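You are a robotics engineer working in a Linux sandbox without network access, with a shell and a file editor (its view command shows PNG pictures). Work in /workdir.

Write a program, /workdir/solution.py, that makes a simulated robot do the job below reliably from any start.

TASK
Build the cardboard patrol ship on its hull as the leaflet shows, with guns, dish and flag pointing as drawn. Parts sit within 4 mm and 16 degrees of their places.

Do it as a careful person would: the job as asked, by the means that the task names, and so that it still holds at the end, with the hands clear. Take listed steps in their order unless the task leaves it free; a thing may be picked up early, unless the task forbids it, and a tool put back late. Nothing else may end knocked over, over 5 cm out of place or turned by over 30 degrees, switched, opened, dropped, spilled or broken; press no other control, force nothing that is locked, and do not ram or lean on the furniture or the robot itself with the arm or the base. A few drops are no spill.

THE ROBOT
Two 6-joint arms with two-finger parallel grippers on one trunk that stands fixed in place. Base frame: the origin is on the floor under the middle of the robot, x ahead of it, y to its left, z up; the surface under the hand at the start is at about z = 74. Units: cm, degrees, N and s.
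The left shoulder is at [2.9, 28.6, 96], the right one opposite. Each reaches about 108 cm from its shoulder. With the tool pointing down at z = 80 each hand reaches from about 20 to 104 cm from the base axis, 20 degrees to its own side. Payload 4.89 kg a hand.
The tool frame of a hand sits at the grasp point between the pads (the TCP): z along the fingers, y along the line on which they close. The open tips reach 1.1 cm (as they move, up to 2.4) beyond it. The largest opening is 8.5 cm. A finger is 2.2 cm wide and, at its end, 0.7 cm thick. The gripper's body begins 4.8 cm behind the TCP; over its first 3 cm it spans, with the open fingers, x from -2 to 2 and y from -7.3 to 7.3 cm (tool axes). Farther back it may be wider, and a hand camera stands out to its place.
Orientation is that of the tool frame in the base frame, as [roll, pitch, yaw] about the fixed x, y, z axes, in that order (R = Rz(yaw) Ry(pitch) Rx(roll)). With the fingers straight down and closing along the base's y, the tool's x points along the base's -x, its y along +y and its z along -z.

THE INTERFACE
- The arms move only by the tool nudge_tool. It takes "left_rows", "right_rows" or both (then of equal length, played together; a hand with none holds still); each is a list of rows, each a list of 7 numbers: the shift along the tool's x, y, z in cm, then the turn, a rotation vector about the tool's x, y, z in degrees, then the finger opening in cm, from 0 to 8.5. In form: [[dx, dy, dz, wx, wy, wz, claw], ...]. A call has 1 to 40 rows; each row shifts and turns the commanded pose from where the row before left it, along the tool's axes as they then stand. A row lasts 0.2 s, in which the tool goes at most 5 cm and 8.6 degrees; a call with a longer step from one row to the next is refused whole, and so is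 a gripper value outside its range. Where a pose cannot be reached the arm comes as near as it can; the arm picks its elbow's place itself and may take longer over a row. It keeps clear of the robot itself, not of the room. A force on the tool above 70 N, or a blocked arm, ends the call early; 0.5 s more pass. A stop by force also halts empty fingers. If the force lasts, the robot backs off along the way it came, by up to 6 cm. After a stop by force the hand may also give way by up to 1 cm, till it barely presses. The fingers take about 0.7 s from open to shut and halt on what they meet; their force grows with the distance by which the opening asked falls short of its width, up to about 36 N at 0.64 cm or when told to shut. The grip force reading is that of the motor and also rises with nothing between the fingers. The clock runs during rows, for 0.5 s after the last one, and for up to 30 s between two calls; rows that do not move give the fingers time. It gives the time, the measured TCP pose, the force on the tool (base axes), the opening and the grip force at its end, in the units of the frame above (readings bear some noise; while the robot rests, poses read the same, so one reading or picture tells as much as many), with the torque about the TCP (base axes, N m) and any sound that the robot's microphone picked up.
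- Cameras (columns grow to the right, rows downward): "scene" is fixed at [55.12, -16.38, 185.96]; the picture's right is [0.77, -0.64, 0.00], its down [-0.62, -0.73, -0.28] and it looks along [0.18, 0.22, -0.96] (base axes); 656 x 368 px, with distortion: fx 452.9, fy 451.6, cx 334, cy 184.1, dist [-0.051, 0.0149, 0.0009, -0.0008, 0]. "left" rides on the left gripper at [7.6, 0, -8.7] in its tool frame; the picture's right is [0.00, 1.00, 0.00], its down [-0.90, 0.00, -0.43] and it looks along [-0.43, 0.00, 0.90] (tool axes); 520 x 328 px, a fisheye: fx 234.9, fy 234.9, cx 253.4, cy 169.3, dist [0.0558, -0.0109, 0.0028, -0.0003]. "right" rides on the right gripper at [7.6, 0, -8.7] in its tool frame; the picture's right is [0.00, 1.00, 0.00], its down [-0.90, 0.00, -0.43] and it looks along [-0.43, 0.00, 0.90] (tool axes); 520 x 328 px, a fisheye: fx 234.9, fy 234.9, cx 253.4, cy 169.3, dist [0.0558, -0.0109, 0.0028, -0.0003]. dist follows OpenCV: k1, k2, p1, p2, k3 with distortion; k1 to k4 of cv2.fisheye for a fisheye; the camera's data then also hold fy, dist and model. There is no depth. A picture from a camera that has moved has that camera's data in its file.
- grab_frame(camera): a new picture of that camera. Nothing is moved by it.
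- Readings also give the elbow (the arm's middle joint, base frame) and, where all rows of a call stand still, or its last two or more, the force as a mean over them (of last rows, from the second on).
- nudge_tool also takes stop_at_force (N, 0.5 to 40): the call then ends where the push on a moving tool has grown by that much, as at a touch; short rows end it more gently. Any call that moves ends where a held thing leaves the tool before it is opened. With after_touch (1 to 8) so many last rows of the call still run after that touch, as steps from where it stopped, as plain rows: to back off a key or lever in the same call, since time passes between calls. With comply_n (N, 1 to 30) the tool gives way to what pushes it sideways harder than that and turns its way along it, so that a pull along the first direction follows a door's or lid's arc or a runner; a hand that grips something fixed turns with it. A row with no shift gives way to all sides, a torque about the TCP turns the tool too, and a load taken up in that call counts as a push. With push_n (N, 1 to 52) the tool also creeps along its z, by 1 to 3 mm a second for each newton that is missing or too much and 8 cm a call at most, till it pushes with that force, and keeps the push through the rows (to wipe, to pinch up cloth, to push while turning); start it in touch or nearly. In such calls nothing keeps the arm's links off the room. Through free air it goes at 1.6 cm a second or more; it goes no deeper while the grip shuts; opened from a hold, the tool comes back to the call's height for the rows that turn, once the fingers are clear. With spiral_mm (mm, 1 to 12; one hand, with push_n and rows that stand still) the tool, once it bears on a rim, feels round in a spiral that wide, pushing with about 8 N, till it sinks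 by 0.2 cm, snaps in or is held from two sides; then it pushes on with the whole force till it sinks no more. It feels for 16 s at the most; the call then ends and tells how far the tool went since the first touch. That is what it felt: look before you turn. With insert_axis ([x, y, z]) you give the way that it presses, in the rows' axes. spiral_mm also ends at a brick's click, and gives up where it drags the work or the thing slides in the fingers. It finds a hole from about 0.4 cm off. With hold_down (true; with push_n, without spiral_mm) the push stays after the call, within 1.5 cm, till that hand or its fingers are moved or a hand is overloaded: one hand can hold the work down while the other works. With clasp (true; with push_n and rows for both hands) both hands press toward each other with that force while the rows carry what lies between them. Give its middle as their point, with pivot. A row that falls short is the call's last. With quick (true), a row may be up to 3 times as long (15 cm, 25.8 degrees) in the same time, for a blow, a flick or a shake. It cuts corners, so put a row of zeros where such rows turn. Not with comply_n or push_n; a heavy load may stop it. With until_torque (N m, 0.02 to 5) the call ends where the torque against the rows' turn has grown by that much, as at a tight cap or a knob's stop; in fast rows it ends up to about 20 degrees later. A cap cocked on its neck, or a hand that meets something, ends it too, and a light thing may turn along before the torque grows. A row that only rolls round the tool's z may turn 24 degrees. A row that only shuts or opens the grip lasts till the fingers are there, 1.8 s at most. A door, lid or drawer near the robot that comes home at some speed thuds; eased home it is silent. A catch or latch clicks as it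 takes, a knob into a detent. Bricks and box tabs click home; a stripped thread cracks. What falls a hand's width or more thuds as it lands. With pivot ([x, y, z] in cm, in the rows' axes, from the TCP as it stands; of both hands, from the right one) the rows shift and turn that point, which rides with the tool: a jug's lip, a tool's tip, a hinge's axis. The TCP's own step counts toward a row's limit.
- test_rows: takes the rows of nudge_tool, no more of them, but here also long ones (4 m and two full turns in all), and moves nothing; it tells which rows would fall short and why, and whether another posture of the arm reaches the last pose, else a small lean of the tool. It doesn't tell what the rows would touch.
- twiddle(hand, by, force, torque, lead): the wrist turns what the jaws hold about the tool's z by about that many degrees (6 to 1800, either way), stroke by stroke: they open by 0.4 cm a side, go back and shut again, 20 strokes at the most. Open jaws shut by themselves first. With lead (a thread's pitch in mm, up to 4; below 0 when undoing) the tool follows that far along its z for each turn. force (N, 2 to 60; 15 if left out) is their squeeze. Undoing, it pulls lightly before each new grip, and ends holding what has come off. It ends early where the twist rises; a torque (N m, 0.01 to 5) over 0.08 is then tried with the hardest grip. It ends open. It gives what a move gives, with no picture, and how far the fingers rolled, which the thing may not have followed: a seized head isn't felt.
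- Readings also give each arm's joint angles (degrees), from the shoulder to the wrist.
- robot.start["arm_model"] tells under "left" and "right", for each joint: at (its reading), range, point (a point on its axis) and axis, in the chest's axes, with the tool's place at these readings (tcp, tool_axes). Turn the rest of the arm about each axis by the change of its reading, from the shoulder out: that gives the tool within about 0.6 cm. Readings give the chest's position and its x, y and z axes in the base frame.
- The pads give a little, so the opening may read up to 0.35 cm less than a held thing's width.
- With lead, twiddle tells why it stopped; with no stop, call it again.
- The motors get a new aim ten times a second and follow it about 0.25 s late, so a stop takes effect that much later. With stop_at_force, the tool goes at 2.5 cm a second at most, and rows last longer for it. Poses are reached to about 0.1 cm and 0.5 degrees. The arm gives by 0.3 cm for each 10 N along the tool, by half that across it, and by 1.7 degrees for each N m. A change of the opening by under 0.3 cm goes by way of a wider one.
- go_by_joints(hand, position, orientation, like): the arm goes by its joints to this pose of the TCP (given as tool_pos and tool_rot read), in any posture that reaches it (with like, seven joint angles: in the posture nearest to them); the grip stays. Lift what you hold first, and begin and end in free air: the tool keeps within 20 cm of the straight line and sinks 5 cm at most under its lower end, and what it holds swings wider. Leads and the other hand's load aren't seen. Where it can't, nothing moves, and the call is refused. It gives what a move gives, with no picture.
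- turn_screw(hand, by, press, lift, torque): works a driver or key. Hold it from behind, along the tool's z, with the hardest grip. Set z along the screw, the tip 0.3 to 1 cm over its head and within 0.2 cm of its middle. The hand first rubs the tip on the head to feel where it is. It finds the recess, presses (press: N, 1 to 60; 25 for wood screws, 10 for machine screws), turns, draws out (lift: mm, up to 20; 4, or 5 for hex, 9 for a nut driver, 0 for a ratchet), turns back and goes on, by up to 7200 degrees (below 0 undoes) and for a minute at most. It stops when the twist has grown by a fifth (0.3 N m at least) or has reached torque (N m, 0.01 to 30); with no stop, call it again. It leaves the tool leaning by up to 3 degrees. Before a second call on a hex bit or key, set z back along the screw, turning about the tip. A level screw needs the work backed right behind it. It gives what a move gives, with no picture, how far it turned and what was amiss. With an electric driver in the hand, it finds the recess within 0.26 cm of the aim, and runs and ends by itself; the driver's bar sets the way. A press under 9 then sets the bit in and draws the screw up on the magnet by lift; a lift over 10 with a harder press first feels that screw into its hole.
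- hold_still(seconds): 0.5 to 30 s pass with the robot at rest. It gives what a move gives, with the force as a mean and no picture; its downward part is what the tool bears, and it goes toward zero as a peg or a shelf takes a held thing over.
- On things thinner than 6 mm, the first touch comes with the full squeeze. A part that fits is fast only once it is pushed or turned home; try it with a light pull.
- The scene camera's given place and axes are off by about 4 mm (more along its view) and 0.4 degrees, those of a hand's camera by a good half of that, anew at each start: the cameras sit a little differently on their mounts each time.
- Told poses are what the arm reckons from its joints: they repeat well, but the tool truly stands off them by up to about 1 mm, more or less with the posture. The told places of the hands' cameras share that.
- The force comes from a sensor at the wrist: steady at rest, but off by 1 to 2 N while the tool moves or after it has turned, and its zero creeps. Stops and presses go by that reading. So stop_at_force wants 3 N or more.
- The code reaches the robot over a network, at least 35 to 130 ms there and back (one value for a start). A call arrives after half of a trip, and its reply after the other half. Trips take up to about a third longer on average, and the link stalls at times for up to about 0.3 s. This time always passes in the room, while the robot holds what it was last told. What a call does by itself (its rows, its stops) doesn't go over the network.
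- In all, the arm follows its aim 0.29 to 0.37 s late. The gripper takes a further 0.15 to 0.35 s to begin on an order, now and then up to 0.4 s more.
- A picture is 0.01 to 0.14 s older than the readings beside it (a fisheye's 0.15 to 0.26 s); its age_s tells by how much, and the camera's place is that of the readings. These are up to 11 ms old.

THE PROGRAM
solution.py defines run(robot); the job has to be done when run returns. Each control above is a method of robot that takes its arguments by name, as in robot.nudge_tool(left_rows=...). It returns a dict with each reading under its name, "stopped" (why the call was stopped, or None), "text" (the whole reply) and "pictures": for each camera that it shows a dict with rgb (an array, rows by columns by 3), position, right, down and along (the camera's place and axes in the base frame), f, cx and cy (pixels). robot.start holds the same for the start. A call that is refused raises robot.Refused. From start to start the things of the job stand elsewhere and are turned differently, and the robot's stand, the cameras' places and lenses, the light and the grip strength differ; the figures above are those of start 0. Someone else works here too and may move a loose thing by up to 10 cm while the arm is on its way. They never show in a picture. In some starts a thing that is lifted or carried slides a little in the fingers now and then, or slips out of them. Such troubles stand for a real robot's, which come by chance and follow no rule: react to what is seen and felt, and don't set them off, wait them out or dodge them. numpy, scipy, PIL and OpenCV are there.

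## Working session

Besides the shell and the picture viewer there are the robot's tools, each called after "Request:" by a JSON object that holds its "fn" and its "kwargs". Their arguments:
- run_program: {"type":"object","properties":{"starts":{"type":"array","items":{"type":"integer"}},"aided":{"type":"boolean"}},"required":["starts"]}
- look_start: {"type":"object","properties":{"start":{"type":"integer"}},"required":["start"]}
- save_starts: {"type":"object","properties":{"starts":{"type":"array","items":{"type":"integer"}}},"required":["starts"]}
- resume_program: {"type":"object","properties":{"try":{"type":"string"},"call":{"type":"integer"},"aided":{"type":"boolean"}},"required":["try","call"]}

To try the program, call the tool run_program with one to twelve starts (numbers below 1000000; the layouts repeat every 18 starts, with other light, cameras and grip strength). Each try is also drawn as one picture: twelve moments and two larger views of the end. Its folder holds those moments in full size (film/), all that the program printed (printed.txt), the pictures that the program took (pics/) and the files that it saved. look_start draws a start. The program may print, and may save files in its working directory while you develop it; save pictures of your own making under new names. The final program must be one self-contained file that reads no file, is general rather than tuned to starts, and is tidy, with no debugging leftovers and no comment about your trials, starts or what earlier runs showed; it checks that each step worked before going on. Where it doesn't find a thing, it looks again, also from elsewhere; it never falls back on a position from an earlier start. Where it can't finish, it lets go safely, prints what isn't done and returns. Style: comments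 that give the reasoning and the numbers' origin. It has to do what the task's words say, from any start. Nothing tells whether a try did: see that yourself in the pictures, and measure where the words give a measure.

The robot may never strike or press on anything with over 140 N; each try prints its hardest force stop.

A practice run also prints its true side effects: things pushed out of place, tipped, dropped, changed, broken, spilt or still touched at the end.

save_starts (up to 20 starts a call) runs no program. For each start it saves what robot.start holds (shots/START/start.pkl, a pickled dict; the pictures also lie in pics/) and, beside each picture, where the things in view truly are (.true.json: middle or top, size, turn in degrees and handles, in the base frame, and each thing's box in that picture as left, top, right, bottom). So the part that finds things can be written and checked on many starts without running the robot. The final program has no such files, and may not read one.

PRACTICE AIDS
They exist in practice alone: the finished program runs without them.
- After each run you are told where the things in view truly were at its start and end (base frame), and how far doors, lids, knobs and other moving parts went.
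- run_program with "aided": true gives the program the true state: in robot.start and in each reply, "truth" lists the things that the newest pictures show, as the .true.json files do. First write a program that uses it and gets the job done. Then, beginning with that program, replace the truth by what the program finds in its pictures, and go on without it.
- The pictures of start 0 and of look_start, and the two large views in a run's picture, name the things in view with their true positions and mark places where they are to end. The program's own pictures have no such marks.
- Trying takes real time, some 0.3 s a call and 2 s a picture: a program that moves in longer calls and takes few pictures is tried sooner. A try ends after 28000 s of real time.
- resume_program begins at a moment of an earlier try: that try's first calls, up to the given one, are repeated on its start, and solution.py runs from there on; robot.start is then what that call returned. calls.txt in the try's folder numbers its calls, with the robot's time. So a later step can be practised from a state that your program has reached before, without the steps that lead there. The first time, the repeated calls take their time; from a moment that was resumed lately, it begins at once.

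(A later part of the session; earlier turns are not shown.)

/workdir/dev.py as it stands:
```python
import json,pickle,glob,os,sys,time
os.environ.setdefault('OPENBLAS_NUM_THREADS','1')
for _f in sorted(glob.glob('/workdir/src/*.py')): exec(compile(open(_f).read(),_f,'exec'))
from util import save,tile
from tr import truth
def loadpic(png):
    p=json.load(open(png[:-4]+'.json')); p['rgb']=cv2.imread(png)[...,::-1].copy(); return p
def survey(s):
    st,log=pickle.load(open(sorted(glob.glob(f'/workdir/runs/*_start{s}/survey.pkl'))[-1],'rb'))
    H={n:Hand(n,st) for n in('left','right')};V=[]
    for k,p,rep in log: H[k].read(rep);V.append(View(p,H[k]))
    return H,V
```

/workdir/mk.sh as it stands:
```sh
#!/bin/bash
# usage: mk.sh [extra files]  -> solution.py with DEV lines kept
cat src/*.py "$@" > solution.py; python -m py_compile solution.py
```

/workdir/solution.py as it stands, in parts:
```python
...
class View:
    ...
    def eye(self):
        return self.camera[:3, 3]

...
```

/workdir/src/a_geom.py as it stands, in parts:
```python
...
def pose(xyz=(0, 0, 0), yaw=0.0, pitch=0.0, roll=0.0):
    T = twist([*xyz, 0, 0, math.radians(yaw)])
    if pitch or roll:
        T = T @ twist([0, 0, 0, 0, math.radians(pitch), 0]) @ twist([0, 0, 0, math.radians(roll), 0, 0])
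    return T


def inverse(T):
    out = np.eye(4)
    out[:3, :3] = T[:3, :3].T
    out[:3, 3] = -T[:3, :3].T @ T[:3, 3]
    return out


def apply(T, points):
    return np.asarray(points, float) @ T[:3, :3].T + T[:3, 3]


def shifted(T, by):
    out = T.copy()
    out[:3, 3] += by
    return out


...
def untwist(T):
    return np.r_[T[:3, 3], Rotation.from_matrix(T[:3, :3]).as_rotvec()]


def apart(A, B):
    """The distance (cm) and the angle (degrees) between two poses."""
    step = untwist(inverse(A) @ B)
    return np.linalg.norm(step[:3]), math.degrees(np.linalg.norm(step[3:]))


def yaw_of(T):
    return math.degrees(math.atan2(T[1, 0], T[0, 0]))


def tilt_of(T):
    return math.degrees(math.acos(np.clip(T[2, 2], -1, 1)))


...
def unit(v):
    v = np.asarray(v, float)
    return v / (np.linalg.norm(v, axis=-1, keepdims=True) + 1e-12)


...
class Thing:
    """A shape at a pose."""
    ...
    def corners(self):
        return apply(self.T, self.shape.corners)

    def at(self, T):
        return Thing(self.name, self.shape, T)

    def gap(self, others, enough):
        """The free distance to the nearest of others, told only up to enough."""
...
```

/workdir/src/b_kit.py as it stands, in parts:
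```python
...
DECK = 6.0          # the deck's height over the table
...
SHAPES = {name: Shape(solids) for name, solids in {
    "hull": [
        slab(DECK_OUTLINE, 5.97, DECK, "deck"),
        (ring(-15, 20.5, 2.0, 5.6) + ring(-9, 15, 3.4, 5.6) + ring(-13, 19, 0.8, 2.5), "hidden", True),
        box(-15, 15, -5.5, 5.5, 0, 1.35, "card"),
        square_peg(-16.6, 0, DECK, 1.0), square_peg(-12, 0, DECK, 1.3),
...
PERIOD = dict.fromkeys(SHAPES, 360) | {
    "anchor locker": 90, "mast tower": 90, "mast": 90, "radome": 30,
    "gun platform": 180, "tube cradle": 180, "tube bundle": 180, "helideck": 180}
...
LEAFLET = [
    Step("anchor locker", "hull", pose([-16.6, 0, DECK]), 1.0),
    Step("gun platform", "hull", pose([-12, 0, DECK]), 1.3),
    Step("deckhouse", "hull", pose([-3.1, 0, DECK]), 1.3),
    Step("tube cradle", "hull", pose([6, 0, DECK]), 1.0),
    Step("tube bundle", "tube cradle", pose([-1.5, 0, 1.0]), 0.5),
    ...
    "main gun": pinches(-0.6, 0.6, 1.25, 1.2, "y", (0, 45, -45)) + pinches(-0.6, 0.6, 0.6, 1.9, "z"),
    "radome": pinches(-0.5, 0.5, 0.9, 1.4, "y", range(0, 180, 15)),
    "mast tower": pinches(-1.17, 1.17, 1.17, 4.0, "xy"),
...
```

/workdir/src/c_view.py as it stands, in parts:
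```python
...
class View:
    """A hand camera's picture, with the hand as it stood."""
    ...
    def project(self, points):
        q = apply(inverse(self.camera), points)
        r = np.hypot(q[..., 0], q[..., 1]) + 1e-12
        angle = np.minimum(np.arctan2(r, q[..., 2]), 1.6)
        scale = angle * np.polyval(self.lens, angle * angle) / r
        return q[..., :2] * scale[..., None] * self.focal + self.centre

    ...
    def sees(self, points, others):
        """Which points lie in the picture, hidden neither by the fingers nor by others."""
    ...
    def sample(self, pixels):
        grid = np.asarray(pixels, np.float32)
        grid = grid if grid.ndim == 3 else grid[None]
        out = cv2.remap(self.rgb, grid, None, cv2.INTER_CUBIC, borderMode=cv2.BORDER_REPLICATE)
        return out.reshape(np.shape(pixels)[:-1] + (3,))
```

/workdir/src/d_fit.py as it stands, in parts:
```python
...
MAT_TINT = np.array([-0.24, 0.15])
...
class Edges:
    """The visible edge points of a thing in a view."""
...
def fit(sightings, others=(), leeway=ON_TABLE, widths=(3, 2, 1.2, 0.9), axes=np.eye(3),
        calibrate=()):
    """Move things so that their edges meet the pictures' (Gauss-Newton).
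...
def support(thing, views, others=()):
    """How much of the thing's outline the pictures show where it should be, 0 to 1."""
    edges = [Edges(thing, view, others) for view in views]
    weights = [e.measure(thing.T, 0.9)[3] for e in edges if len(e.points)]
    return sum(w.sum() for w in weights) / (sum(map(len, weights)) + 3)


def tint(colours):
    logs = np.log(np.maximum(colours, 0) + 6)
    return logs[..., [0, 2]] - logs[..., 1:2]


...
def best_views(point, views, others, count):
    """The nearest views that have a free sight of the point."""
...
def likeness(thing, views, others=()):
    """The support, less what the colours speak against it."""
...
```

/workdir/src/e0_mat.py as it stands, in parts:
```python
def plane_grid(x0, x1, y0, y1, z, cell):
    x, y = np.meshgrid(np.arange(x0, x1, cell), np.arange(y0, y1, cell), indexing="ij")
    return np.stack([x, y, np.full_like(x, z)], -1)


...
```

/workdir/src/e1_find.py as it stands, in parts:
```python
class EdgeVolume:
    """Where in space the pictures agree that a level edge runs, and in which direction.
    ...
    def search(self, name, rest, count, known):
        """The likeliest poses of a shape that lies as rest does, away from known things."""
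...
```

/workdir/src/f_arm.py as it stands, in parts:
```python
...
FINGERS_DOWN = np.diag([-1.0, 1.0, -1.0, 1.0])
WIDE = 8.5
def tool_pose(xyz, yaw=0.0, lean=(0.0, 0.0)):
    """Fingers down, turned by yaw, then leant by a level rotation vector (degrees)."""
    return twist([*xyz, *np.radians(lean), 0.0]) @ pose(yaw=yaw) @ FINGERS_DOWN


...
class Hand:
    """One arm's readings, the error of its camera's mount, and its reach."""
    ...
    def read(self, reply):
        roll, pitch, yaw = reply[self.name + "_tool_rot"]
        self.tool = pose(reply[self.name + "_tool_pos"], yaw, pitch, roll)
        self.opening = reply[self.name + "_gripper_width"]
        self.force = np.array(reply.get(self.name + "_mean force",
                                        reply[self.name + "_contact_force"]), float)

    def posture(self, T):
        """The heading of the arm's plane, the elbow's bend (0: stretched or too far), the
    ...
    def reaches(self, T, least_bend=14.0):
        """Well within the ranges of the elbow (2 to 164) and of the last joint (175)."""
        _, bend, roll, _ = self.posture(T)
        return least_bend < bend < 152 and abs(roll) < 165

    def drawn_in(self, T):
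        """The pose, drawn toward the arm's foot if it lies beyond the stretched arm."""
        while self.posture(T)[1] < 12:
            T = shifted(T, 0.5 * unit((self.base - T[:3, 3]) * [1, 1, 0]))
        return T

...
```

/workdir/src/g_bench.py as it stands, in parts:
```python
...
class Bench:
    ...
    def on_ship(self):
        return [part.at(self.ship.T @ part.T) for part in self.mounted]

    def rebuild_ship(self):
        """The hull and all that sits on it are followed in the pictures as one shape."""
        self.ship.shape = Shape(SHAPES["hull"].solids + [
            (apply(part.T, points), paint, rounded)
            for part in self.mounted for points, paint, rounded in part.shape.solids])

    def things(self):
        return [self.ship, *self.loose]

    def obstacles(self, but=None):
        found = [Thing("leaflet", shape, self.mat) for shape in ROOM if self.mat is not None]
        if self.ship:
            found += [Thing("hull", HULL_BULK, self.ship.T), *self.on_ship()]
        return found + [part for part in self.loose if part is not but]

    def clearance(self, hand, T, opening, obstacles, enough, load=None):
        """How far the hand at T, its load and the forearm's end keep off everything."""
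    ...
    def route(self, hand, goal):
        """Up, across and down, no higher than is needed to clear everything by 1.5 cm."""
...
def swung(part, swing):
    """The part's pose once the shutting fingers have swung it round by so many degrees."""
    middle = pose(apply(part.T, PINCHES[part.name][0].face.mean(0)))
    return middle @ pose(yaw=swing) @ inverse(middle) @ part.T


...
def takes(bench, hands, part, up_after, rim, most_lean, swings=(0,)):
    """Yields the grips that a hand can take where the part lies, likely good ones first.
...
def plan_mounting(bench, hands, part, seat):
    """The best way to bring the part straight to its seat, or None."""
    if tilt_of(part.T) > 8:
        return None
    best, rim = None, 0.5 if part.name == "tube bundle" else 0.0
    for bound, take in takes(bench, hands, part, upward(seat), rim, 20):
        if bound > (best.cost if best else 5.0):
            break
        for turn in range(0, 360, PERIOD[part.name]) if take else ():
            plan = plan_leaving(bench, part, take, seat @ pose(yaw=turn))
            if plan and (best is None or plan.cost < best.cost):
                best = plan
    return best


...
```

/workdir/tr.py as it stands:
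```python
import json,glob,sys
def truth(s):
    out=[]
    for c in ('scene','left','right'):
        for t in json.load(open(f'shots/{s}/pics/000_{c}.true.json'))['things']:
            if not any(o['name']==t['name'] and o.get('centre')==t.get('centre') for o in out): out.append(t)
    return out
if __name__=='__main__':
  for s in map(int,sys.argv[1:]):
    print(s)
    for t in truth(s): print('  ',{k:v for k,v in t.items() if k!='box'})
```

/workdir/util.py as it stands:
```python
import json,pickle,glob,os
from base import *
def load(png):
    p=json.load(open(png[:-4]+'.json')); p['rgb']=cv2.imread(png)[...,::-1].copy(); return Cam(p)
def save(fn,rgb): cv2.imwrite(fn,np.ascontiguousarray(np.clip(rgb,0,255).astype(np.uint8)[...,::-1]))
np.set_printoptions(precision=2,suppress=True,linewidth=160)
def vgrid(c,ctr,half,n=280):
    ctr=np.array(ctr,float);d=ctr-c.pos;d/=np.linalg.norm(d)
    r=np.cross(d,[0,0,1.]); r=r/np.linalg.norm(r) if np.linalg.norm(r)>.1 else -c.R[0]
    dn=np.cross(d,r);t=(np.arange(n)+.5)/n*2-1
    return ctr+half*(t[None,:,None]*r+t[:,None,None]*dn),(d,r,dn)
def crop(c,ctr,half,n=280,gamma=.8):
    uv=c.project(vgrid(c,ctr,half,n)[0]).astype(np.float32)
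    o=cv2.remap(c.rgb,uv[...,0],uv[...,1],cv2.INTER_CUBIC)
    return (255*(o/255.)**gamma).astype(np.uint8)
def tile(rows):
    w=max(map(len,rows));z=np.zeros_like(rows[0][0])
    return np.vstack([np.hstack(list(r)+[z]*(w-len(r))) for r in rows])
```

```bash
cd /workdir; python - <<'E'
s=open('src/b_kit.py').read()
s=s.replace('range(0, 180, 15))','range(0, 180, 30))').replace('"radome": 30,','"radome": 90,')
open('src/b_kit.py','w').write(s)
s=open('src/g_bench.py').read()
s=s.replace("(best.cost if best else 5.0)","(best.cost - 0.15 if best else 4.5)")
open('src/g_bench.py','w').write(s)
E
cat > src/h_rig.py <<'E'


# ---------------------------------------------------------------------------
# Moving and looking
# ---------------------------------------------------------------------------


class Trouble(Exception):
    """Something is not as it should be."""


class Rig:
    def __init__(self, robot):
        self.robot, self.bench = robot, Bench()
        self.hands = [Hand(name, robot.start) for name in ("left", "right")]

    def play(self, paths, **options):
        """Lead each hand through its poses. Tells why the robot stopped early, if it did."""
        count = max(map(len, paths.values()))
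        for first in range(0, count, 40):
            batch = {hand: (path + path[-1:] * count)[first:min(first + 40, count)]
                     for hand, path in paths.items()}
            rows = {hand.name + "_rows": hand.rows(path) for hand, path in batch.items()}
            reply = self.robot.nudge_tool(**rows, **options)
            for hand in self.hands:
                hand.read(reply)
            for hand, path in batch.items():
                # Rows go on from the last aim, but from the tool itself once it was held up.
                shift, turn = apart(hand.tool, path[-1])
                astray = (shift > 0.25 or turn > 1.2) and np.linalg.norm(hand.force) < 5
                hand.aim = hand.tool if reply["stopped"] or astray else path[-1]
                log("   mv", hand.name[0], len(path), hand.tool[:3, 3], "e", hand.tool[:3, 3] - path[-1][:3, 3], round(turn, 1), "F", hand.force, "w", hand.opening, reply["stopped"] or "")  #DEV
            if reply["stopped"]:
                return reply["stopped"]
        return None

    def follow(self, paths, **options):
        """A move through free air, with two rows of rest so that a picture can follow."""
        stopped = self.play({hand: path + path[-1:] * 2 for hand, path in paths.items()}, **options)
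        for hand, path in paths.items():
            if stopped or apart(hand.tool, path[-1])[0] > 0.8:
                raise Trouble(f"the {hand.name} hand did not get there: {stopped or 'out of reach'}")

    def travel(self, hand, goal):
        """Go there over everything that stands in between, with the other arm out of the way."""
        other = self.hands[hand is self.hands[0]]
        rest = tool_pose([42, 60 * other.side, self.bench.table + 36])
        if apart(other.aim, rest)[0] > 1:
            self.follow({other: self.bench.route(other, rest)})
        self.follow({hand: self.bench.route(hand, goal)})

    def glide(self, hand, goal, step=1.0, **options):
        self.follow({hand: hand.path(hand.aim, goal, step)}, **options)

    def fingers(self, hand, opening):
        hand.asked = float(np.clip(opening, 0, WIDE))
        self.play({hand: [hand.aim] * 3})

    def look(self, hand):
        view = View(self.robot.grab_frame(camera=hand.name)["pictures"][hand.name], hand)
        hand.tool = view.told @ inverse(hand.mount)
        return view
E
cat > src/i_scout.py <<'E'


# ---------------------------------------------------------------------------
# Finding things
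# ---------------------------------------------------------------------------


class Scout(Rig):
    def look_from(self, goals):
        """Both hands go straight to their goals, side by side, and take a picture each."""
        count = max(len(hand.path(hand.aim, goal, 4.8)) for hand, goal in zip(self.hands, goals))
        self.follow({hand: hand.path(hand.aim, goal, 4.8, count) for hand, goal in zip(self.hands, goals)})
        return [self.look(hand) for hand in self.hands]

    def find_mat(self):
        views, bench = [], self.bench
        for x in (62, 45, 78):
            for y in (-11, 11):
                views += self.look_from([tool_pose([x, y + 25 * hand.side, bench.table + 40])
                                         for hand in self.hands])
            bench.mat = find_mat(views, bench.table)
            if bench.mat is not None:
                return views
        raise Trouble("the cutting mat is not to be seen")

    def sweep(self):
        """Pictures of the mat and all round it, from 25 cm up and some 14 cm apart."""
        views = []
        for row, x in enumerate((-35, -22.5, -10, 2.5, 15)):
            for y in (38, 22, 6) if row % 2 else (10, 26, 42):
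                goals = []
                for hand in self.hands:
                    place = apply(self.bench.mat, [x, y - 24 + 24 * hand.side, 16])
                    place[0] = max(place[0], 36)
                    out = unit((place - hand.base) * [1, 1, 0])
                    poses = (tool_pose(place - out * back, 0, np.cross(out, [0, 0, 1])[:2] * min(15, 2 * back))
                             for back in itertools.count())
                    goals.append(next(T for T in poses if hand.reaches(T, 25)))
                views += self.look_from(goals)
        return views

    def area(self, margin):
        x, y = self.bench.mat[:2, 3]
        return x - 33 - margin, x + 18 + margin, y - 37 - margin, y + 37 + margin

    def find_ship(self, views):
        bench = self.bench
        volume = EdgeVolume(views, self.area(28), bench.table, 0.5)
        found = volume.search("hull", np.eye(4), 3, [])
        for hull in found:
            fit([(hull, best_views(hull.middle, views, [], 8))], widths=(5, 3, 2))
        bench.ship = max(found, key=lambda hull: support(hull, best_views(hull.middle, views, [], 8)))

    def calibrate(self, views):
        """The cameras sit some 2 mm off their told places. Pictures of the hull from a
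        turned and leaning hand agree with each other only once that is corrected."""
        bench, ship = self.bench, self.bench.ship
        views = best_views(ship.middle, views, [], 12)
        for hand in self.hands:
            for yaw, lean in ((-80, 20), (0, 25), (80, -20)):
                goal = tool_pose(ship.T[:3, 3] + [0, 0, DECK + 7], yaw - 30 * hand.side) @ pose(pitch=-lean)
                self.travel(hand, hand.drawn_in(goal))
                views.append(self.look(hand))
        fit([(ship, views)], leeway=(1, 1, 0.3, 0.3, 0.3, 5), widths=(5, 3, 2, 1.2, 0.9), calibrate=self.hands)
        bench.table = bench.mat[2, 3] = ship.T[2, 3]
        log("ship", ship.T[:3, 3], yaw_of(ship.T), tilt_of(ship.T), support(ship, views), [(h.mount_error * [1, 1, 1, 57, 57, 57]) for h in self.hands])  #DEV

    def balance(self, views):
        """Each camera's colour cast, from the mat's blue."""
        points = apply(self.bench.mat, plane_grid(-16, 16, -33, 33, 0, 1.0).reshape(-1, 3))
        for hand in self.hands:
            tints = [tint(view.sample(view.project(points)))[view.sees(points, [self.bench.ship])]
                     for view in views if view.hand is hand]
            hand.cast = np.median(np.vstack(tints), 0) - MAT_TINT

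    def candidates(self, names, views, area):
        bench, found = self.bench, []
        volume = EdgeVolume(views, area, bench.table, 0.2)
        for name in dict.fromkeys(names):
            for part in volume.search(name, np.eye(4), 8 + 5 * names.count(name), bench.things()):
                near = best_views(part.middle, views, [bench.ship], 5)
                fit([(part, near)], bench.things(), widths=(2.5, 1.2))
                found.append((likeness(part, near, bench.things()), part))
        return sorted(found, key=lambda pair: -pair[0])

    def survey(self):
        high = self.find_mat()
        views = self.sweep()
        self.find_ship(high + views)
        self.calibrate(views)
        self.balance(views)
        names = [step.name for step in LEAFLET]
        for score, part in self.candidates(names, views, self.area(15)):
            if part.name in names and part.gap(self.bench.loose, 0.1) > 0:
                names.remove(part.name)
                self.bench.loose.append(part)
                log("found", part.name, round(score, 2), part.middle, round(yaw_of(part.T)))  #DEV
E
cat > src/j_build.py <<'E'


# ---------------------------------------------------------------------------
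# Building
# ---------------------------------------------------------------------------


class Builder(Scout):
    def overhead(self, hand, T, height):
        """A pose near T from which the camera looks straight down on where the tips will be."""
        camera = (T @ hand.mount)[:3, 3]
        aside = (T[:3, 3] - camera) * [1, 1, 0]
        for share in (1.0, 0.6, 0.3):
            P = shifted(T, share * aside + [0, 0, height])
            if hand.reaches(P) and self.bench.clearance(
                    hand, P, hand.asked, self.bench.obstacles(), 1.2, hand.load) >= 1.2:
                return P
        return hand.drawn_in(shifted(T, [0, 0, height + 2]))

    def pick(self, part, take):
        bench, hand, grip = self.bench, take.hand, take.grip
        hand.asked = take.opening
        rise = part.corners[:, 2].max() - bench.table + 1.0
        self.travel(hand, self.overhead(hand, swung(part, take.swing) @ grip.T, 7.5))
        views = [self.look(hand)]
        was = part.T
        fit([(part, views)], bench.things(), (1, 1, 0.02, 0.3, 0.3, 15), (4, 2.5, 1.5, 1))
        score = likeness(part, views, bench.things())
        log("  over", diff(was, part.T), score)  #DEV
        if score < 0.45:
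            raise Trouble("it is not where it was")
        self.travel(hand, shifted(swung(part, take.swing) @ grip.T, [0, 0, rise]))
        views.append(self.look(hand))
        was = part.T
        fit([(part, views)], bench.things(), widths=(2.5, 1.5, 1, 0.8))
        log("  hover", diff(was, part.T), likeness(part, views[1:], bench.things()), part.T[2, 3])  #DEV
        self.glide(hand, swung(part, take.swing) @ grip.T, 0.5, stop_at_force=8)
        self.fingers(hand, grip.width - 0.9)
        view = self.look(hand)
        was = part.T = swung(part, take.swing)
        fit([(part, [view])], bench.things(), (1, 1, 0.01, 0.3, 0.3, 15), (4, 2.5, 1.5, 1, 0.8))
        hand.load = part.at(inverse(hand.tool) @ part.T)
        log("  shut", diff(was, part.T), support(part, [view], bench.things()), "inhand", diff(inverse(grip.T), hand.load.T), "dw", hand.opening - grip.width)  #DEV
        bench.loose.remove(part)

    def check_load(self, hand, view):
        held = hand.load.at(hand.tool @ hand.load.T)
        was = held.T
        before = support(held, [view])
        fit([(held, [view])], (), (0.2, 0.03, 0.2, 0.5, 6, 0.5), (3, 1.5, 1, 0.8), hand.tool[:3, :3])
        log("  load", diff(was, held.T), before, support(held, [view]), "px", np.linalg.norm(view.project(held.corners) - view.project(held.at(was).corners), axis=1).mean())  #DEV
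        view.covers.append(held)

    def follow_ship(self, views):
        bench = self.bench
        was = bench.ship.T
        fit([(bench.ship, views)], bench.loose, (1, 1, 0.1, 0.2, 0.2, 5), (4, 2, 1.2, 0.9))
        log("  ship", diff(was, bench.ship.T), support(bench.ship, views, bench.loose))  #DEV

    def seat(self, step):
        parent = next((part for part in self.bench.on_ship() if part.name == step.parent), self.bench.ship)
        return parent.T @ step.seat

    def place(self, step, plan):
        bench, hand = self.bench, plan.take.hand
        turn = pose(yaw=90 * round(yaw_of(inverse(self.seat(step)) @ plan.goal) / 90))

        def tool_at(height):
            return shifted(self.seat(step) @ turn @ inverse(hand.load.T), [0, 0, height])

        views = []
        for goal in (lambda: self.overhead(hand, tool_at(0), 6.0), lambda: tool_at(step.depth + 0.6)):
            self.travel(hand, goal())
            views.append(self.look(hand))
            self.check_load(hand, views[-1])
            self.follow_ship(views)
        for part in bench.on_ship():
            if part.name == step.parent:
                was = part.T
                fit([(part, views)], [bench.ship], (0.1, 0.1, 0.1, 0.5, 0.5, 2), (2, 1.2, 0.9))
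                log("  parent", diff(was, part.T), support(part, views, [bench.ship]))  #DEV
        zero = hand.force
        for height in np.arange(step.depth + 0.1, -0.7, -0.2):
            self.play({hand: hand.path(hand.aim, tool_at(height), 0.3) + [tool_at(height)]})
            log("  ins", round(height, 2), (inverse(self.seat(step)) @ hand.tool @ hand.load.T)[:3, 3], (hand.force - zero) @ bench.ship.T[:3, :3])  #DEV
            if (hand.force - zero)[2] > 12:
                break
        self.fingers(hand, plan.opening)
        part, hand.load = hand.load.at(self.seat(step) @ turn), None
        self.glide(hand, shifted(hand.aim, [0, 0, part.shape.corners[:, 2].max() + 1]), 1.0)
        views = [self.look(hand)]
        self.travel(hand, self.overhead(hand, hand.aim, 2.0))
        views.append(self.look(hand))
        bench.mounted.append(part.at(inverse(bench.ship.T) @ part.T))
        bench.rebuild_ship()
        self.follow_ship(views)
        part = bench.on_ship()[-1]
        was = part.T
        fit([(part, views)], bench.on_ship()[:-1], (0.3, 0.3, 0.3, 3, 3, 5), (3, 2, 1.2, 0.9))
        log("  SEATED", diff(was @ inverse(turn), part.T @ inverse(turn)), support(part, views, bench.on_ship()[:-1]))  #DEV

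    def mount(self, step):
        bench = self.bench
        parts = [part for part in bench.loose if part.name == step.name]
        part = min(parts, key=lambda p: np.linalg.norm(p.middle - self.seat(step)[:3, 3]))
        plan = plan_mounting(bench, self.hands, part, self.seat(step))
        log("STEP", step.name, plan.take.hand.name, "lean", 180 - tilt_of(plan.take.grip.T), "cost", plan.cost)  #DEV
        self.pick(part, plan.take)
        self.after_pick(plan)  #DEV
        self.place(step, plan)


def run(robot):
    builder = Builder(robot)
    builder.survey()
    for step in LEAFLET:
        builder.mount(step)
E
cat > hooks.py <<'E'


# ---- development hooks ----
import pickle,time
np.set_printoptions(precision=2,suppress=True,linewidth=200)
CALLS=[0,0.0]
def log(*a): print('%4d'%CALLS[0],*[('%.2f'%x if isinstance(x,(float,np.floating)) else x) for x in a],flush=True)
def diff(A,B):
    d=untwist(inverse(A)@B);return '[%.2f %.2f %.2f|%.1f %.1f %.1f]'%(*d[:3],*np.degrees(d[3:]))
class Counting:
    def __init__(s,r): s.r=r;s.start=r.start;s.Refused=r.Refused
    def __getattr__(s,n):
        def f(**k):
            CALLS[0]+=1;rep=getattr(s.r,n)(**k);CALLS[1]=rep.get('clock',CALLS[1])
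            extra={a:b for a,b in rep.items() if not a.startswith(('left_','right_','chest','left j','right j')) and a not in('text','pictures','stopped','clock','taken','truth')}
            if extra: log('   extra',extra)
            return rep
        return f
def dump(b,tag):
    t=lambda p:p and (p.name,p.T)
    pickle.dump(dict(calls=CALLS[0],table=b.bench.table,mat=b.bench.mat,ship=b.bench.ship.T,loose=[t(p) for p in b.bench.loose],mounted=[t(p) for p in b.bench.mounted],
       hands=[{**h.__dict__,'load':t(h.load)} for h in b.hands]),open('state_%s.pkl'%tag,'wb'))
    log('CHECKPOINT',tag,'clock',CALLS[1],'cpu',time.process_time())
def restore(robot,fn):
    d=pickle.load(open(fn,'rb'));b=Builder.__new__(Builder);b.robot=robot;B=b.bench=Bench();t=lambda p:p and Thing(p[0],SHAPES[p[0]],p[1])
    CALLS[0]=d['calls'];B.table=d['table'];B.mat=d['mat'];B.ship=t(('hull',d['ship']));B.loose=[t(p) for p in d['loose']];B.mounted=[t(p) for p in d['mounted']];B.rebuild_ship()
    b.hands=[]
    for h in d['hands']:
        H=Hand.__new__(Hand);H.__dict__.update(h);H.load=t(H.load);b.hands.append(H)
    return b
_look=Rig.look
def look(s,hand):
    v=_look(s,hand)
    with open('views.pkl','ab') as f: pickle.dump(dict(call=CALLS[0],hand=hand.name,tools={h.name:(h.tool,h.opening,h.load and (h.load.name,h.load.T)) for h in s.hands}),f)
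    return v
Rig.look=look
Builder.after_pick=lambda s,p:None
E
cat > exp3.py <<'E'
def run(robot):
    robot=Counting(robot);b=Builder(robot);b.survey();dump(b,0)
    for i,step in enumerate(LEAFLET[:4]):
        b.mount(step);dump(b,i+1)
E
./mk.sh hooks.py exp3.py
```

```text
(no output)
```

Request:
{"fn": "run_program", "kwargs": {"starts": [16]}}

```text
start 16: the program ran to its end; ended at 220 s after 156 calls; force stops 0; side effects: none; picture: runs/009_start16/film.png
truly, at the start (base frame, cm): model hull middle [58.5, -2.0, 77.6], turned -90.0 degrees; deckhouse middle [81.5, 25.8, 75.8], turned 177.0 degrees; bridge middle [69.0, 13.3, 75.9], turned -64.0 degrees; mast tower middle [55.4, 24.6, 77.1], turned 90.0 degrees; mast platform middle [72.9, -30.1, 75.0], turned -12.0 degrees; mast middle [38.3, -9.3, 76.1], turned 94.0 degrees; radar dish middle [58.2, -30.9, 75.6], turned -16.0 degrees; red flag middle [44.8, -8.4, 76.2], turned -112.0 degrees; radome middle [39.7, -14.0, 75.1], turned -76.0 degrees; gun platform middle [45.5, 9.5, 75.6], turned 119.0 degrees; main gun middle [71.0, 29.9, 74.9], turned -4.0 degrees; anchor locker middle [69.8, -10.9, 74.7], turned 96.0 degrees; tube cradle middle [78.2, 11.8, 74.7], turned -79.0 degrees; tube bundle middle [71.0, 3.7, 74.7], turned -157.0 degrees; tube bundle middle [79.3, 4.4, 74.7], turned 79.0 degrees; hangar middle [73.5, -5.0, 75.8], turned 18.0 degrees
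truly, at the end (base frame, cm): model hull middle [58.5, -1.9, 77.6], turned -90.0 degrees; deckhouse middle [58.5, 1.3, 81.8], turned -90.0 degrees; bridge middle [69.0, 13.3, 75.9], turned -64.0 degrees; mast tower middle [55.4, 24.6, 77.1], turned 90.0 degrees; mast platform middle [72.9, -30.1, 75.0], turned -12.0 degrees; mast middle [38.3, -9.3, 76.1], turned 94.0 degrees; radar dish middle [58.2, -30.9, 75.6], turned -16.0 degrees; red flag middle [44.8, -8.4, 76.2], turned -112.0 degrees; radome middle [39.7, -14.0, 75.1], turned -76.0 degrees; gun platform middle [58.6, 10.2, 81.6], turned 89.0 degrees; main gun middle [71.0, 29.9, 74.9], turned -4.0 degrees; anchor locker middle [58.6, 14.7, 80.7], turned 91.0 degrees; tube cradle middle [59.3, -8.0, 81.6], turned -90.0 degrees; tube bundle middle [71.0, 3.7, 74.7], turned -157.0 degrees; tube bundle middle [79.3, 4.4, 74.7], turned 79.0 degrees; hangar middle [73.5, -5.0, 75.8], turned 18.0 degrees
 0.68] 0.10 F [-1.5  1.7 15.1] w 5.81 
 131   ins 0.60 [-0.02  0.11  1.28] [-3.02 -1.79 15.76]
 132    mv l 3 [58.93  1.   83.78] e [0.17 0.02 0.72] 0.30 F [ 0.41 -0.87  0.91] w 6.79 
 133    mv l 7 [58.87  0.99 87.74] e [-0.06 -0.01 -0.74] 0.80 F [-0.22 -1.04 -0.52] w 6.77 
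 135    mv l 7 [58.85  8.37 89.68] e [-0.   -0.01 -0.06] 0.20 F [-0.24 -1.01 -0.69] w 6.77 
 136   ship [0.19 -0.00 -0.00|-0.0 -0.3 0.1] 0.81
 136   SEATED [-0.01 -0.01 0.03|-0.0 -0.1 0.0] 0.82
 136 CHECKPOINT 3 clock 192.90 cpu 18.95
 136 STEP tube cradle left lean 0.00 cost 0.76
 137    mv l 11 [76.85 19.09 83.65] e [-0.01  0.02 -0.1 ] 0.30 F [ 0.26 -1.43 -0.61] w 7.49 
 138   over [-0.12 -0.32 0.07|-0.0 -0.0 -0.0] 0.80
 139    mv l 8 [78.58 11.62 78.81] e [ 0.02 -0.04 -0.05] 0.30 F [ 0.05 -1.63 -0.37] w 7.49 
 140   hover [-0.02 0.00 0.02|0.3 0.3 -0.1] 0.82 74.07
 141    mv l 8 [78.61 11.62 76.29] e [ 0.04 -0.03 -0.05] 0.30 F [-0.18  0.23 -0.3 ] w 7.49 
 142    mv l 3 [78.61 11.63 76.33] e [ 0.04 -0.02 -0.01] 0.60 F [0.13 0.05 0.29] w 5.81 
 143   shut [0.00 -0.01 -0.00|0.1 0.3 0.1] 0.64 inhand [0.20 0.23 -0.03|0.5 -0.1 0.0] dw 0.01
 144    mv l 14 [59.2  -0.91 88.4 ] e [ 0.04 -0.01 -0.02] 0.10 F [-0.11  0.35 -0.36] w 5.81 
 145   load [0.00 -0.00 -0.01|0.0 0.1 0.0] 0.64 0.64 px 0.08
 145   ship [-0.03 0.01 -0.02|-0.0 0.0 -0.0] 0.81
 146    mv l 8 [59.06 -8.21 84.06] e [-0.01  0.02  0.07] 0.20 F [ 0.22  0.31 -0.45] w 5.81 
 147   load [0.01 0.00 -0.01|0.1 -0.0 0.1] 0.66 0.66 px 0.06
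 147   ship [-0.01 0.00 -0.02|0.1 0.1 -0.0] 0.77
 148    mv l 3 [59.08 -8.19 83.55] e [0.02 0.03 0.08] 0.20 F [ 0.1  0.3 -0.2] w 5.81 
 148   ins 1.10 [-0.02  0.01  1.18] [ 0.01 -0.12  0.25]
 149    mv l 2 [59.08 -8.2  83.37] e [0.02 0.02 0.1 ] 0.20 F [0.3 0.2 0.4] w 5.81 
 149   ins 0.90 [-0.01  0.01  1.  ] [0.11 0.08 0.85]
 150    mv l 2 [59.08 -8.2  83.37] e [0.02 0.02 0.3 ] 0.20 F [-0.2  1.   4.3] w 5.81 
 150   ins 0.70 [-0.01  0.01  1.  ] [-0.67 -0.42  4.75]
 151    mv l 3 [59.08 -8.23 83.36] e [ 0.02 -0.01  0.49] 0.40 F [-1.9  1.8 14.5] w 5.81 
 151   ins 0.50 [0.01 0.03 0.99] [-1.42 -2.13 14.96]
 152    mv l 3 [59.07 -8.22 83.37] e [0.01 0.   0.5 ] 0.30 F [0.23 0.39 0.21] w 6.84 
 153    mv l 5 [59.08 -8.22 85.11] e [ 0.01  0.   -0.76] 0.00 F [-0.13  0.49 -0.96] w 6.84 
 155    mv l 7 [59.27 -0.92 87.15] e [ 0.05 -0.06  0.04] 0.10 F [ 0.1   0.52 -0.73] w 6.84 
 156   ship [0.02 -0.03 0.01|-0.1 0.1 0.1] 0.61
 156   SEATED [0.01 0.34 0.22|4.9 0.9 -2.1] 0.35
 156 CHECKPOINT 4 clock 219.50 cpu 19.78
```

```bash
cd /workdir; grep -v " mv " runs/009_start16/printed.txt | head -95 | cut -c1-150
```

```text
mat 1.1170584
  65 ship [58.61 -2.04 73.97] -89.87 0.41 0.72 [array([-0.15, -0.21, -0.03,  0.26,  0.5 , -0.04]), array([0.11, 0.02, 0.03, 0.05, 0.2 , 0.13])]
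  65 found helideck 0.82 [ 79.51 -16.2   74.59] 93
  65 found tube cradle 0.79 [78.23 11.73 74.73] 101
  65 found deckhouse 0.75 [81.54 25.76 75.92] 177
  65 found anchor locker 0.72 [ 69.81 -11.02  74.74] 7
  65 found hangar 0.72 [73.54 -5.1  75.85] 18
  65 found mast platform 0.72 [ 73.   -30.17  74.96] -12
  65 found small gun 0.70 [ 61.91 -28.45  74.71] 98
  65 found small gun 0.70 [ 66.35 -33.13  74.72] 116
  65 found tube bundle 0.69 [71.02  3.55 74.74] 23
  65 found gun platform 0.68 [45.53  9.38 75.51] 119
  65 found radome 0.67 [ 39.75 -14.06  75.12] 74
  65 found bridge 0.66 [69.07 13.25 75.92] -64
  65 found radar dish 0.66 [ 58.27 -30.9   75.57] -17
  65 found main gun 0.66 [70.96 29.76 75.05] -4
  65 found small gun 0.65 [ 58.67 -36.82  74.73] 109
  65 found red flag 0.64 [44.92 -8.41 76.15] -112
  65 found tube bundle 0.63 [79.33  4.31 74.76] 79
  65 found mast tower 0.63 [55.45 24.52 77.06] 0
  65 found mast 0.62 [38.31 -9.35 76.13] 2
  65 found small gun 0.62 [48.36 -0.61 74.81] -137
  65 CHECKPOINT 0 clock 75.20 cpu 16.93
  65 STEP anchor locker left lean 0.00 cost 1.08
  68   over [-0.00 0.22 0.00|0.0 -0.0 -1.0] 0.88
  70   hover [0.01 0.00 0.03|0.0 -0.1 0.1] 0.57 74.02
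  73   shut [-0.00 -0.02 -0.00|-0.0 -0.0 0.0] 0.32 inhand [-0.19 -0.15 -0.02|-0.0 -0.1 0.1] dw 0.00
  75   load [0.00 -0.05 -0.07|-0.3 -0.0 -0.0] 0.81 0.84 px 0.15
  75   ship [-0.23 0.04 0.11|-0.1 0.0 -0.0] 0.76
  77   load [0.00 -0.02 -0.02|-0.1 -0.0 -0.0] 0.73 0.73 px 0.05
  77   ship [-0.03 -0.01 0.01|-0.1 -0.1 0.0] 0.73
  78   ins 1.10 [ 0.03 -0.03  1.13] [ 0.18 -0.4  -0.08]
  79   ins 0.90 [ 0.03 -0.06  0.95] [-0.22  0.    0.02]
  80   ins 0.70 [ 0.06 -0.08  0.84] [ 0.48 -0.99  2.92]
  81   ins 0.50 [ 0.07 -0.09  0.8 ] [ 0.67 -4.07  6.94]
  82   ins 0.30 [ 0.1  -0.11  0.75] [ 0.87 -5.55 11.34]
  83   ins 0.10 [ 0.16 -0.14  0.68] [ 0.57 -6.64 13.45]
  88   ship [-0.00 -0.04 0.01|0.0 -0.1 -0.2] 0.70
  88   SEATED [0.03 -0.00 -0.02|0.5 0.1 1.5] 0.81
  88 CHECKPOINT 1 clock 127.00 cpu 17.74
  88 STEP gun platform left lean 0.00 cost 0.64
  90   over [0.21 -0.07 0.01|-0.0 -0.4 0.4] 0.71
  92   hover [-0.02 -0.01 0.09|-0.0 0.3 0.0] 0.77 74.01
  95   shut [-0.04 -0.02 0.01|0.1 -0.1 0.2] 0.72 inhand [-0.20 0.11 -0.01|0.3 0.0 0.2] dw -0.06
  97   load [0.03 0.01 0.05|0.1 -0.0 -0.0] 0.77 0.79 px 0.21
  97   ship [0.03 0.01 -0.03|-0.0 0.1 0.1] 0.79
  99   load [0.06 0.00 0.09|0.0 0.1 -0.1] 0.73 0.76 px 0.26
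  99   ship [0.00 0.00 0.00|0.0 0.1 -0.0] 0.76
 100   ins 1.40 [ 0.03 -0.03  1.35] [-0.28  0.58  0.2 ]
 101   ins 1.20 [ 0.01 -0.06  1.21] [-0.08  0.38  0.6 ]
 102   ins 1.00 [ 0.05 -0.05  1.07] [1.02 0.29 1.4 ]
 103   ins 0.80 [ 0.08 -0.04  0.97] [ 2.51 -0.3   3.91]
 104   ins 0.60 [ 0.12 -0.04  0.92] [ 3.01 -1.39  7.51]
 105   ins 0.40 [ 0.07 -0.02  0.41] [ 2.22 -0.02  0.8 ]
 106   ins 0.20 [ 0.06 -0.02  0.2 ] [0.52 0.38 0.1 ]
 107   ins 0.00 [ 0.05 -0.04 -0.01] [0.02 0.48 0.1 ]
 108   ins -0.20 [ 0.04 -0.02 -0.1 ] [-0.28 -0.81  2.8 ]
 109   ins -0.40 [ 0.04 -0.02 -0.11] [ 1.21 -0.89  6.71]
 110   ins -0.60 [ 0.03 -0.01 -0.11] [-2.   -3.07 11.81]
 115   ship [-0.13 0.04 -0.02|-0.1 -0.1 -0.2] 0.78
 115   SEATED [-0.01 0.02 -0.03|0.2 -0.0 -0.4] 0.76
 115 CHECKPOINT 2 clock 161.70 cpu 18.25
 115 STEP deckhouse left lean 0.00 cost 0.84
 117   over [0.00 0.01 0.02|0.1 -0.1 0.1] 0.85
 119   hover [0.00 0.01 -0.01|0.0 -0.1 0.0] 0.83 74.08
 122   shut [-0.00 0.03 -0.01|0.0 0.1 -0.0] 0.82 inhand [-0.03 0.12 0.10|-0.1 0.4 0.0] dw 0.01
 124   load [0.00 0.01 -0.02|0.1 -0.1 -0.0] 0.82 0.84 px 0.24
 124   ship [0.09 0.23 0.03|-0.1 0.0 0.1] 0.88
 126   load [-0.00 0.00 -0.02|0.0 -0.1 -0.0] 0.83 0.84 px 0.24
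 126   ship [0.15 -0.01 0.01|-0.1 -0.0 -0.1] 0.87
 127   ins 1.40 [-0.06  0.11  1.42] [-0.63 -0.86  0.46]
 128   ins 1.20 [-0.04  0.09  1.29] [-0.33 -0.76  2.36]
 129   ins 1.00 [-0.04  0.1   1.28] [-1.22 -1.87  6.86]
 130   ins 0.80 [-0.03  0.11  1.28] [-1.71 -3.28 11.66]
 131   ins 0.60 [-0.02  0.11  1.28] [-3.02 -1.79 15.76]
 136   ship [0.19 -0.00 -0.00|-0.0 -0.3 0.1] 0.81
 136   SEATED [-0.01 -0.01 0.03|-0.0 -0.1 0.0] 0.82
 136 CHECKPOINT 3 clock 192.90 cpu 18.95
 136 STEP tube cradle left lean 0.00 cost 0.76
 138   over [-0.12 -0.32 0.07|-0.0 -0.0 -0.0] 0.80
 140   hover [-0.02 0.00 0.02|0.3 0.3 -0.1] 0.82 74.07
 143   shut [0.00 -0.01 -0.00|0.1 0.3 0.1] 0.64 inhand [0.20 0.23 -0.03|0.5 -0.1 0.0] dw 0.01
 145   load [0.00 -0.00 -0.01|0.0 0.1 0.0] 0.64 0.64 px 0.08
 145   ship [-0.03 0.01 -0.02|-0.0 0.0 -0.0] 0.81
 147   load [0.01 0.00 -0.01|0.1 -0.0 0.1] 0.66 0.66 px 0.06
 147   ship [-0.01 0.00 -0.02|0.1 0.1 -0.0] 0.77
 148   ins 1.10 [-0.02  0.01  1.18] [ 0.01 -0.12  0.25]
 149   ins 0.90 [-0.01  0.01  1.  ] [0.11 0.08 0.85]
 150   ins 0.70 [-0.01  0.01  1.  ] [-0.67 -0.42  4.75]
 151   ins 0.50 [0.01 0.03 0.99] [-1.42 -2.13 14.96]
 156   ship [0.02 -0.03 0.01|-0.1 0.1 0.1] 0.61
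 156   SEATED [0.01 0.34 0.22|4.9 0.9 -2.1] 0.35
 156 CHECKPOINT 4 clock 219.50 cpu 19.78
```

```bash
cd /workdir; cat >> dev.py <<'E'
def log(*a): print(*[('%.2f'%x if isinstance(x,(float,np.floating)) else x) for x in a])
def diff(A,B):
    d=untwist(inverse(A)@B);return '[%.2f %.2f %.2f|%.1f %.1f %.1f]'%(*d[:3],*np.degrees(d[3:]))
def rundir(n):
    n=str(n);return glob.glob('/workdir/runs/%03d_start%s'%(int(n.split('_')[0]),n.split('_')[1] if '_' in n else '*'))[0]
def loadrun(n,state=0):
    d=rundir(n);S=pickle.load(open(f'{d}/state_{state}.pkl','rb'));t=lambda p:p and Thing(p[0],SHAPES[p[0]],p[1])
    H={}
    for h in S['hands']:
        x=Hand.__new__(Hand);x.__dict__.update(h);H[x.name]=x
    B=Bench();B.table=S['table'];B.mat=S['mat'];B.ship=t(('hull',S['ship']));B.loose=[t(p) for p in S['loose']];B.mounted=[t(p) for p in S['mounted']];B.rebuild_ship()
    V={};f=open(d+'/views.pkl','rb')
    while True:
        try:r=pickle.load(f)
        except EOFError:break
        h=H[r['hand']];h.tool,h.opening,ld=r['tools'][h.name];fn=f"{d}/pics/{r['call']-r.get('off',0):03d}_{h.name}.png"
        if not os.path.exists(fn): continue
        v=View(loadpic(fn),h);v.tool=h.tool;v.opening=h.opening;v.load=t(ld);v.tools=r['tools'];V[r['call']]=v
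    return H,B,V
def overlay(v,things,ctr=None,half=None,S=2,others=(),gamma=.7):
    im=255*(np.clip(v.rgb,0,255)/255)**gamma;o=np.zeros(2)
    if ctr is not None:
        o=np.rint(v.project(np.array(ctr,float))-half);im=cv2.warpAffine(im,np.array([[1,0,-o[0]],[0,1,-o[1]]]),(2*half,2*half))
    im=cv2.resize(im,None,fx=S,fy=S,interpolation=cv2.INTER_CUBIC)
    for th in things:
        e=Edges(th,v,others)
        for u in (v.project(apply(th.T,e.points))-o+.5)*S:
            if 0<=u[0]<im.shape[1] and 0<=u[1]<im.shape[0]: im[int(u[1]):int(u[1])+1+(S>3),int(u[0]):int(u[0])+1+(S>3)]=(255,0,0)
    return im
E
cat > t1.py <<'E'
from dev import *
H,B,V=loadrun(9);K=[1,1,1,57.3,57.3,57.3];print(list(V))
sv=[v for k,v in V.items() if 7<k<52];cv=[v for k,v in V.items() if 52<k<=65]
hs=list(H.values())
def show(t):print(t,B.ship.T[:3,3],round(tilt_of(B.ship.T),2),*[h.mount_error*K for h in hs],'z parts',np.mean([p.T[2,3] for p in B.loose]).round(2))
show('run')
save('tmp/a.png',tile([[overlay(v,[B.ship],S=1.5) for v in cv[:2]],[overlay(v,[B.ship],S=1.5) for v in cv[2:4]]]))
for t,ws in(('parts survey',sv),('parts all',sv+cv)):
    S=[(p,best_views(p.middle,sv,[B.ship],6)+(best_views(p.middle,cv,[B.ship],4) if len(ws)>len(sv) else [])) for p in B.loose]
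    fit(S,B.things(),leeway=(1,1,.3,.1,.1,5),widths=(3,2,1.2,.9,.9),calibrate=hs);show(t)
E
python t1.py
```

```text
[2, 3, 5, 6, 29, 30, 32, 33, 35, 36, 86, 88, 134, 145, 147, 156]
run [58.61 -2.04 73.97] 0.41 [-0.15 -0.21 -0.03  0.26  0.51 -0.04] [0.11 0.02 0.03 0.05 0.21 0.13] z parts 74.0Traceback (most recent call last):
  File "/workdir/t1.py", line 7, in <module>
    save('tmp/a.png',tile([[overlay(v,[B.ship],S=1.5) for v in cv[:2]],[overlay(v,[B.ship],S=1.5) for v in cv[2:4]]]))
                     ~~~~^^^^^^^^^^^^^^^^^^^^^^^^^^^^^^^^^^^^^^^^^^^^^^^^^^^^^^^^^^^^^^^^^^^^^^^^^^^^^^^^^^^^^^^^^^^^
  File "/workdir/util.py", line 17, in tile
    w=max(map(len,rows));z=np.zeros_like(rows[0][0])
                                         ~~~~~~~^^^
IndexError: list index out of range
```

View /workdir/tmp/a.png

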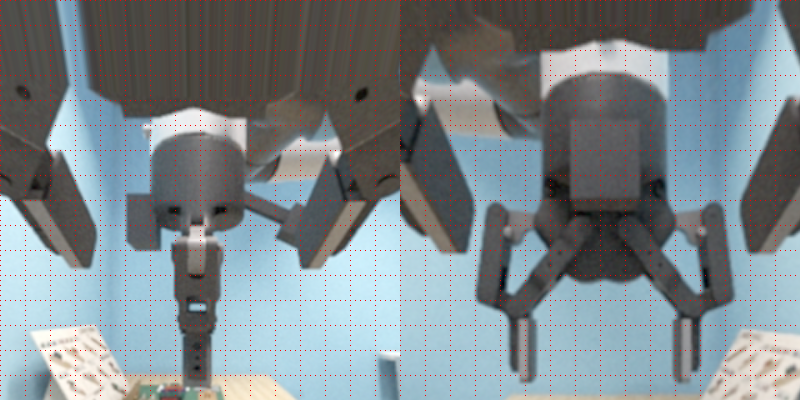

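```bash
cd /workdir; df -h . | tail -1; python - <<'E'
s=open('hooks.py').read()
s=s.replace("            return rep\n","            if n=='grab_frame': s.pic=rep['pictures'][k['camera']]\n            return rep\n")
s=s.replace("dict(call=CALLS[0],hand=hand.name,","dict(call=CALLS[0],hand=hand.name,pic={**s.robot.pic,'rgb':cv2.imencode('.png',s.robot.pic['rgb'])[1]},")
open('hooks.py','w').write(s)
s=open('dev.py').read()
s=s.replace(""";fn=f"{d}/pics/{r['call']-r.get('off',0):03d}_{h.name}.png"\n        if not os.path.exists(fn): continue\n""","\n        if not lo<=r['call']<=hi: continue\n").replace("View(loadpic(fn),h);v.tool","View({**r['pic'],'rgb':cv2.imdecode(r['pic']['rgb'],1)},h);v.tool").replace("def loadrun(n,state=0)","def loadrun(n,state=0,lo=0,hi=1e9)")
open('dev.py','w').write(s)
E
cat > exp3.py <<'E'
def run(robot):
    robot=Counting(robot);b=Builder(robot);b.survey();dump(b,0);B=b.bench
    for h in b.hands:
        for yaw,w in ((-150,8.5),(-90,5.8),(-30,3),(30,1.4),(90,8.5),(150,8.5)):
            h.asked=w;b.travel(h,tool_pose(B.ship.T[:3,3]+[0,0,12],yaw+h.posture(B.ship.T@FINGERS_DOWN)[0]));b.look(h)
    for name in ('deckhouse','bridge','tube cradle','gun platform','main gun','hangar','helideck','radar dish','small gun'):
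        part=next(p for p in B.loose if p.name==name)
        take=next(t for _,t in takes(B,b.hands,part,(0.,0.,1.),0.,20) if t);h=take.hand;o=b.hands[h is b.hands[0]];s=h.side
        log('STEP',name,h.name);b.pick(part,take);back=h.aim
        b.travel(h,tool_pose([55,s*4.2,106.3],90*s-20,(-60*s,0)));b.check_load(h,b.look(h))
        o.asked=8.5;b.follow({o:o.path(o.aim,tool_pose([55,-20*s,105],90*s,(64.5*s,0)),4.8)});b.glide(o,tool_pose([55,-3*s,105],90*s,(64.5*s,0)),4)
        b.look(o);log('UNDER',name)
        b.glide(o,tool_pose([55,-20*s,105],90*s,(64.5*s,0)),4)
        b.travel(h,shifted(back,[0,0,1]));b.glide(h,back,.5);b.fingers(h,take.opening);B.loose.append(part);h.load=None;b.glide(h,shifted(back,[0,0,5]))
E
./mk.sh hooks.py exp3.py
```

```text
/dev/vda        252G  1.8G   80G   3% /
```

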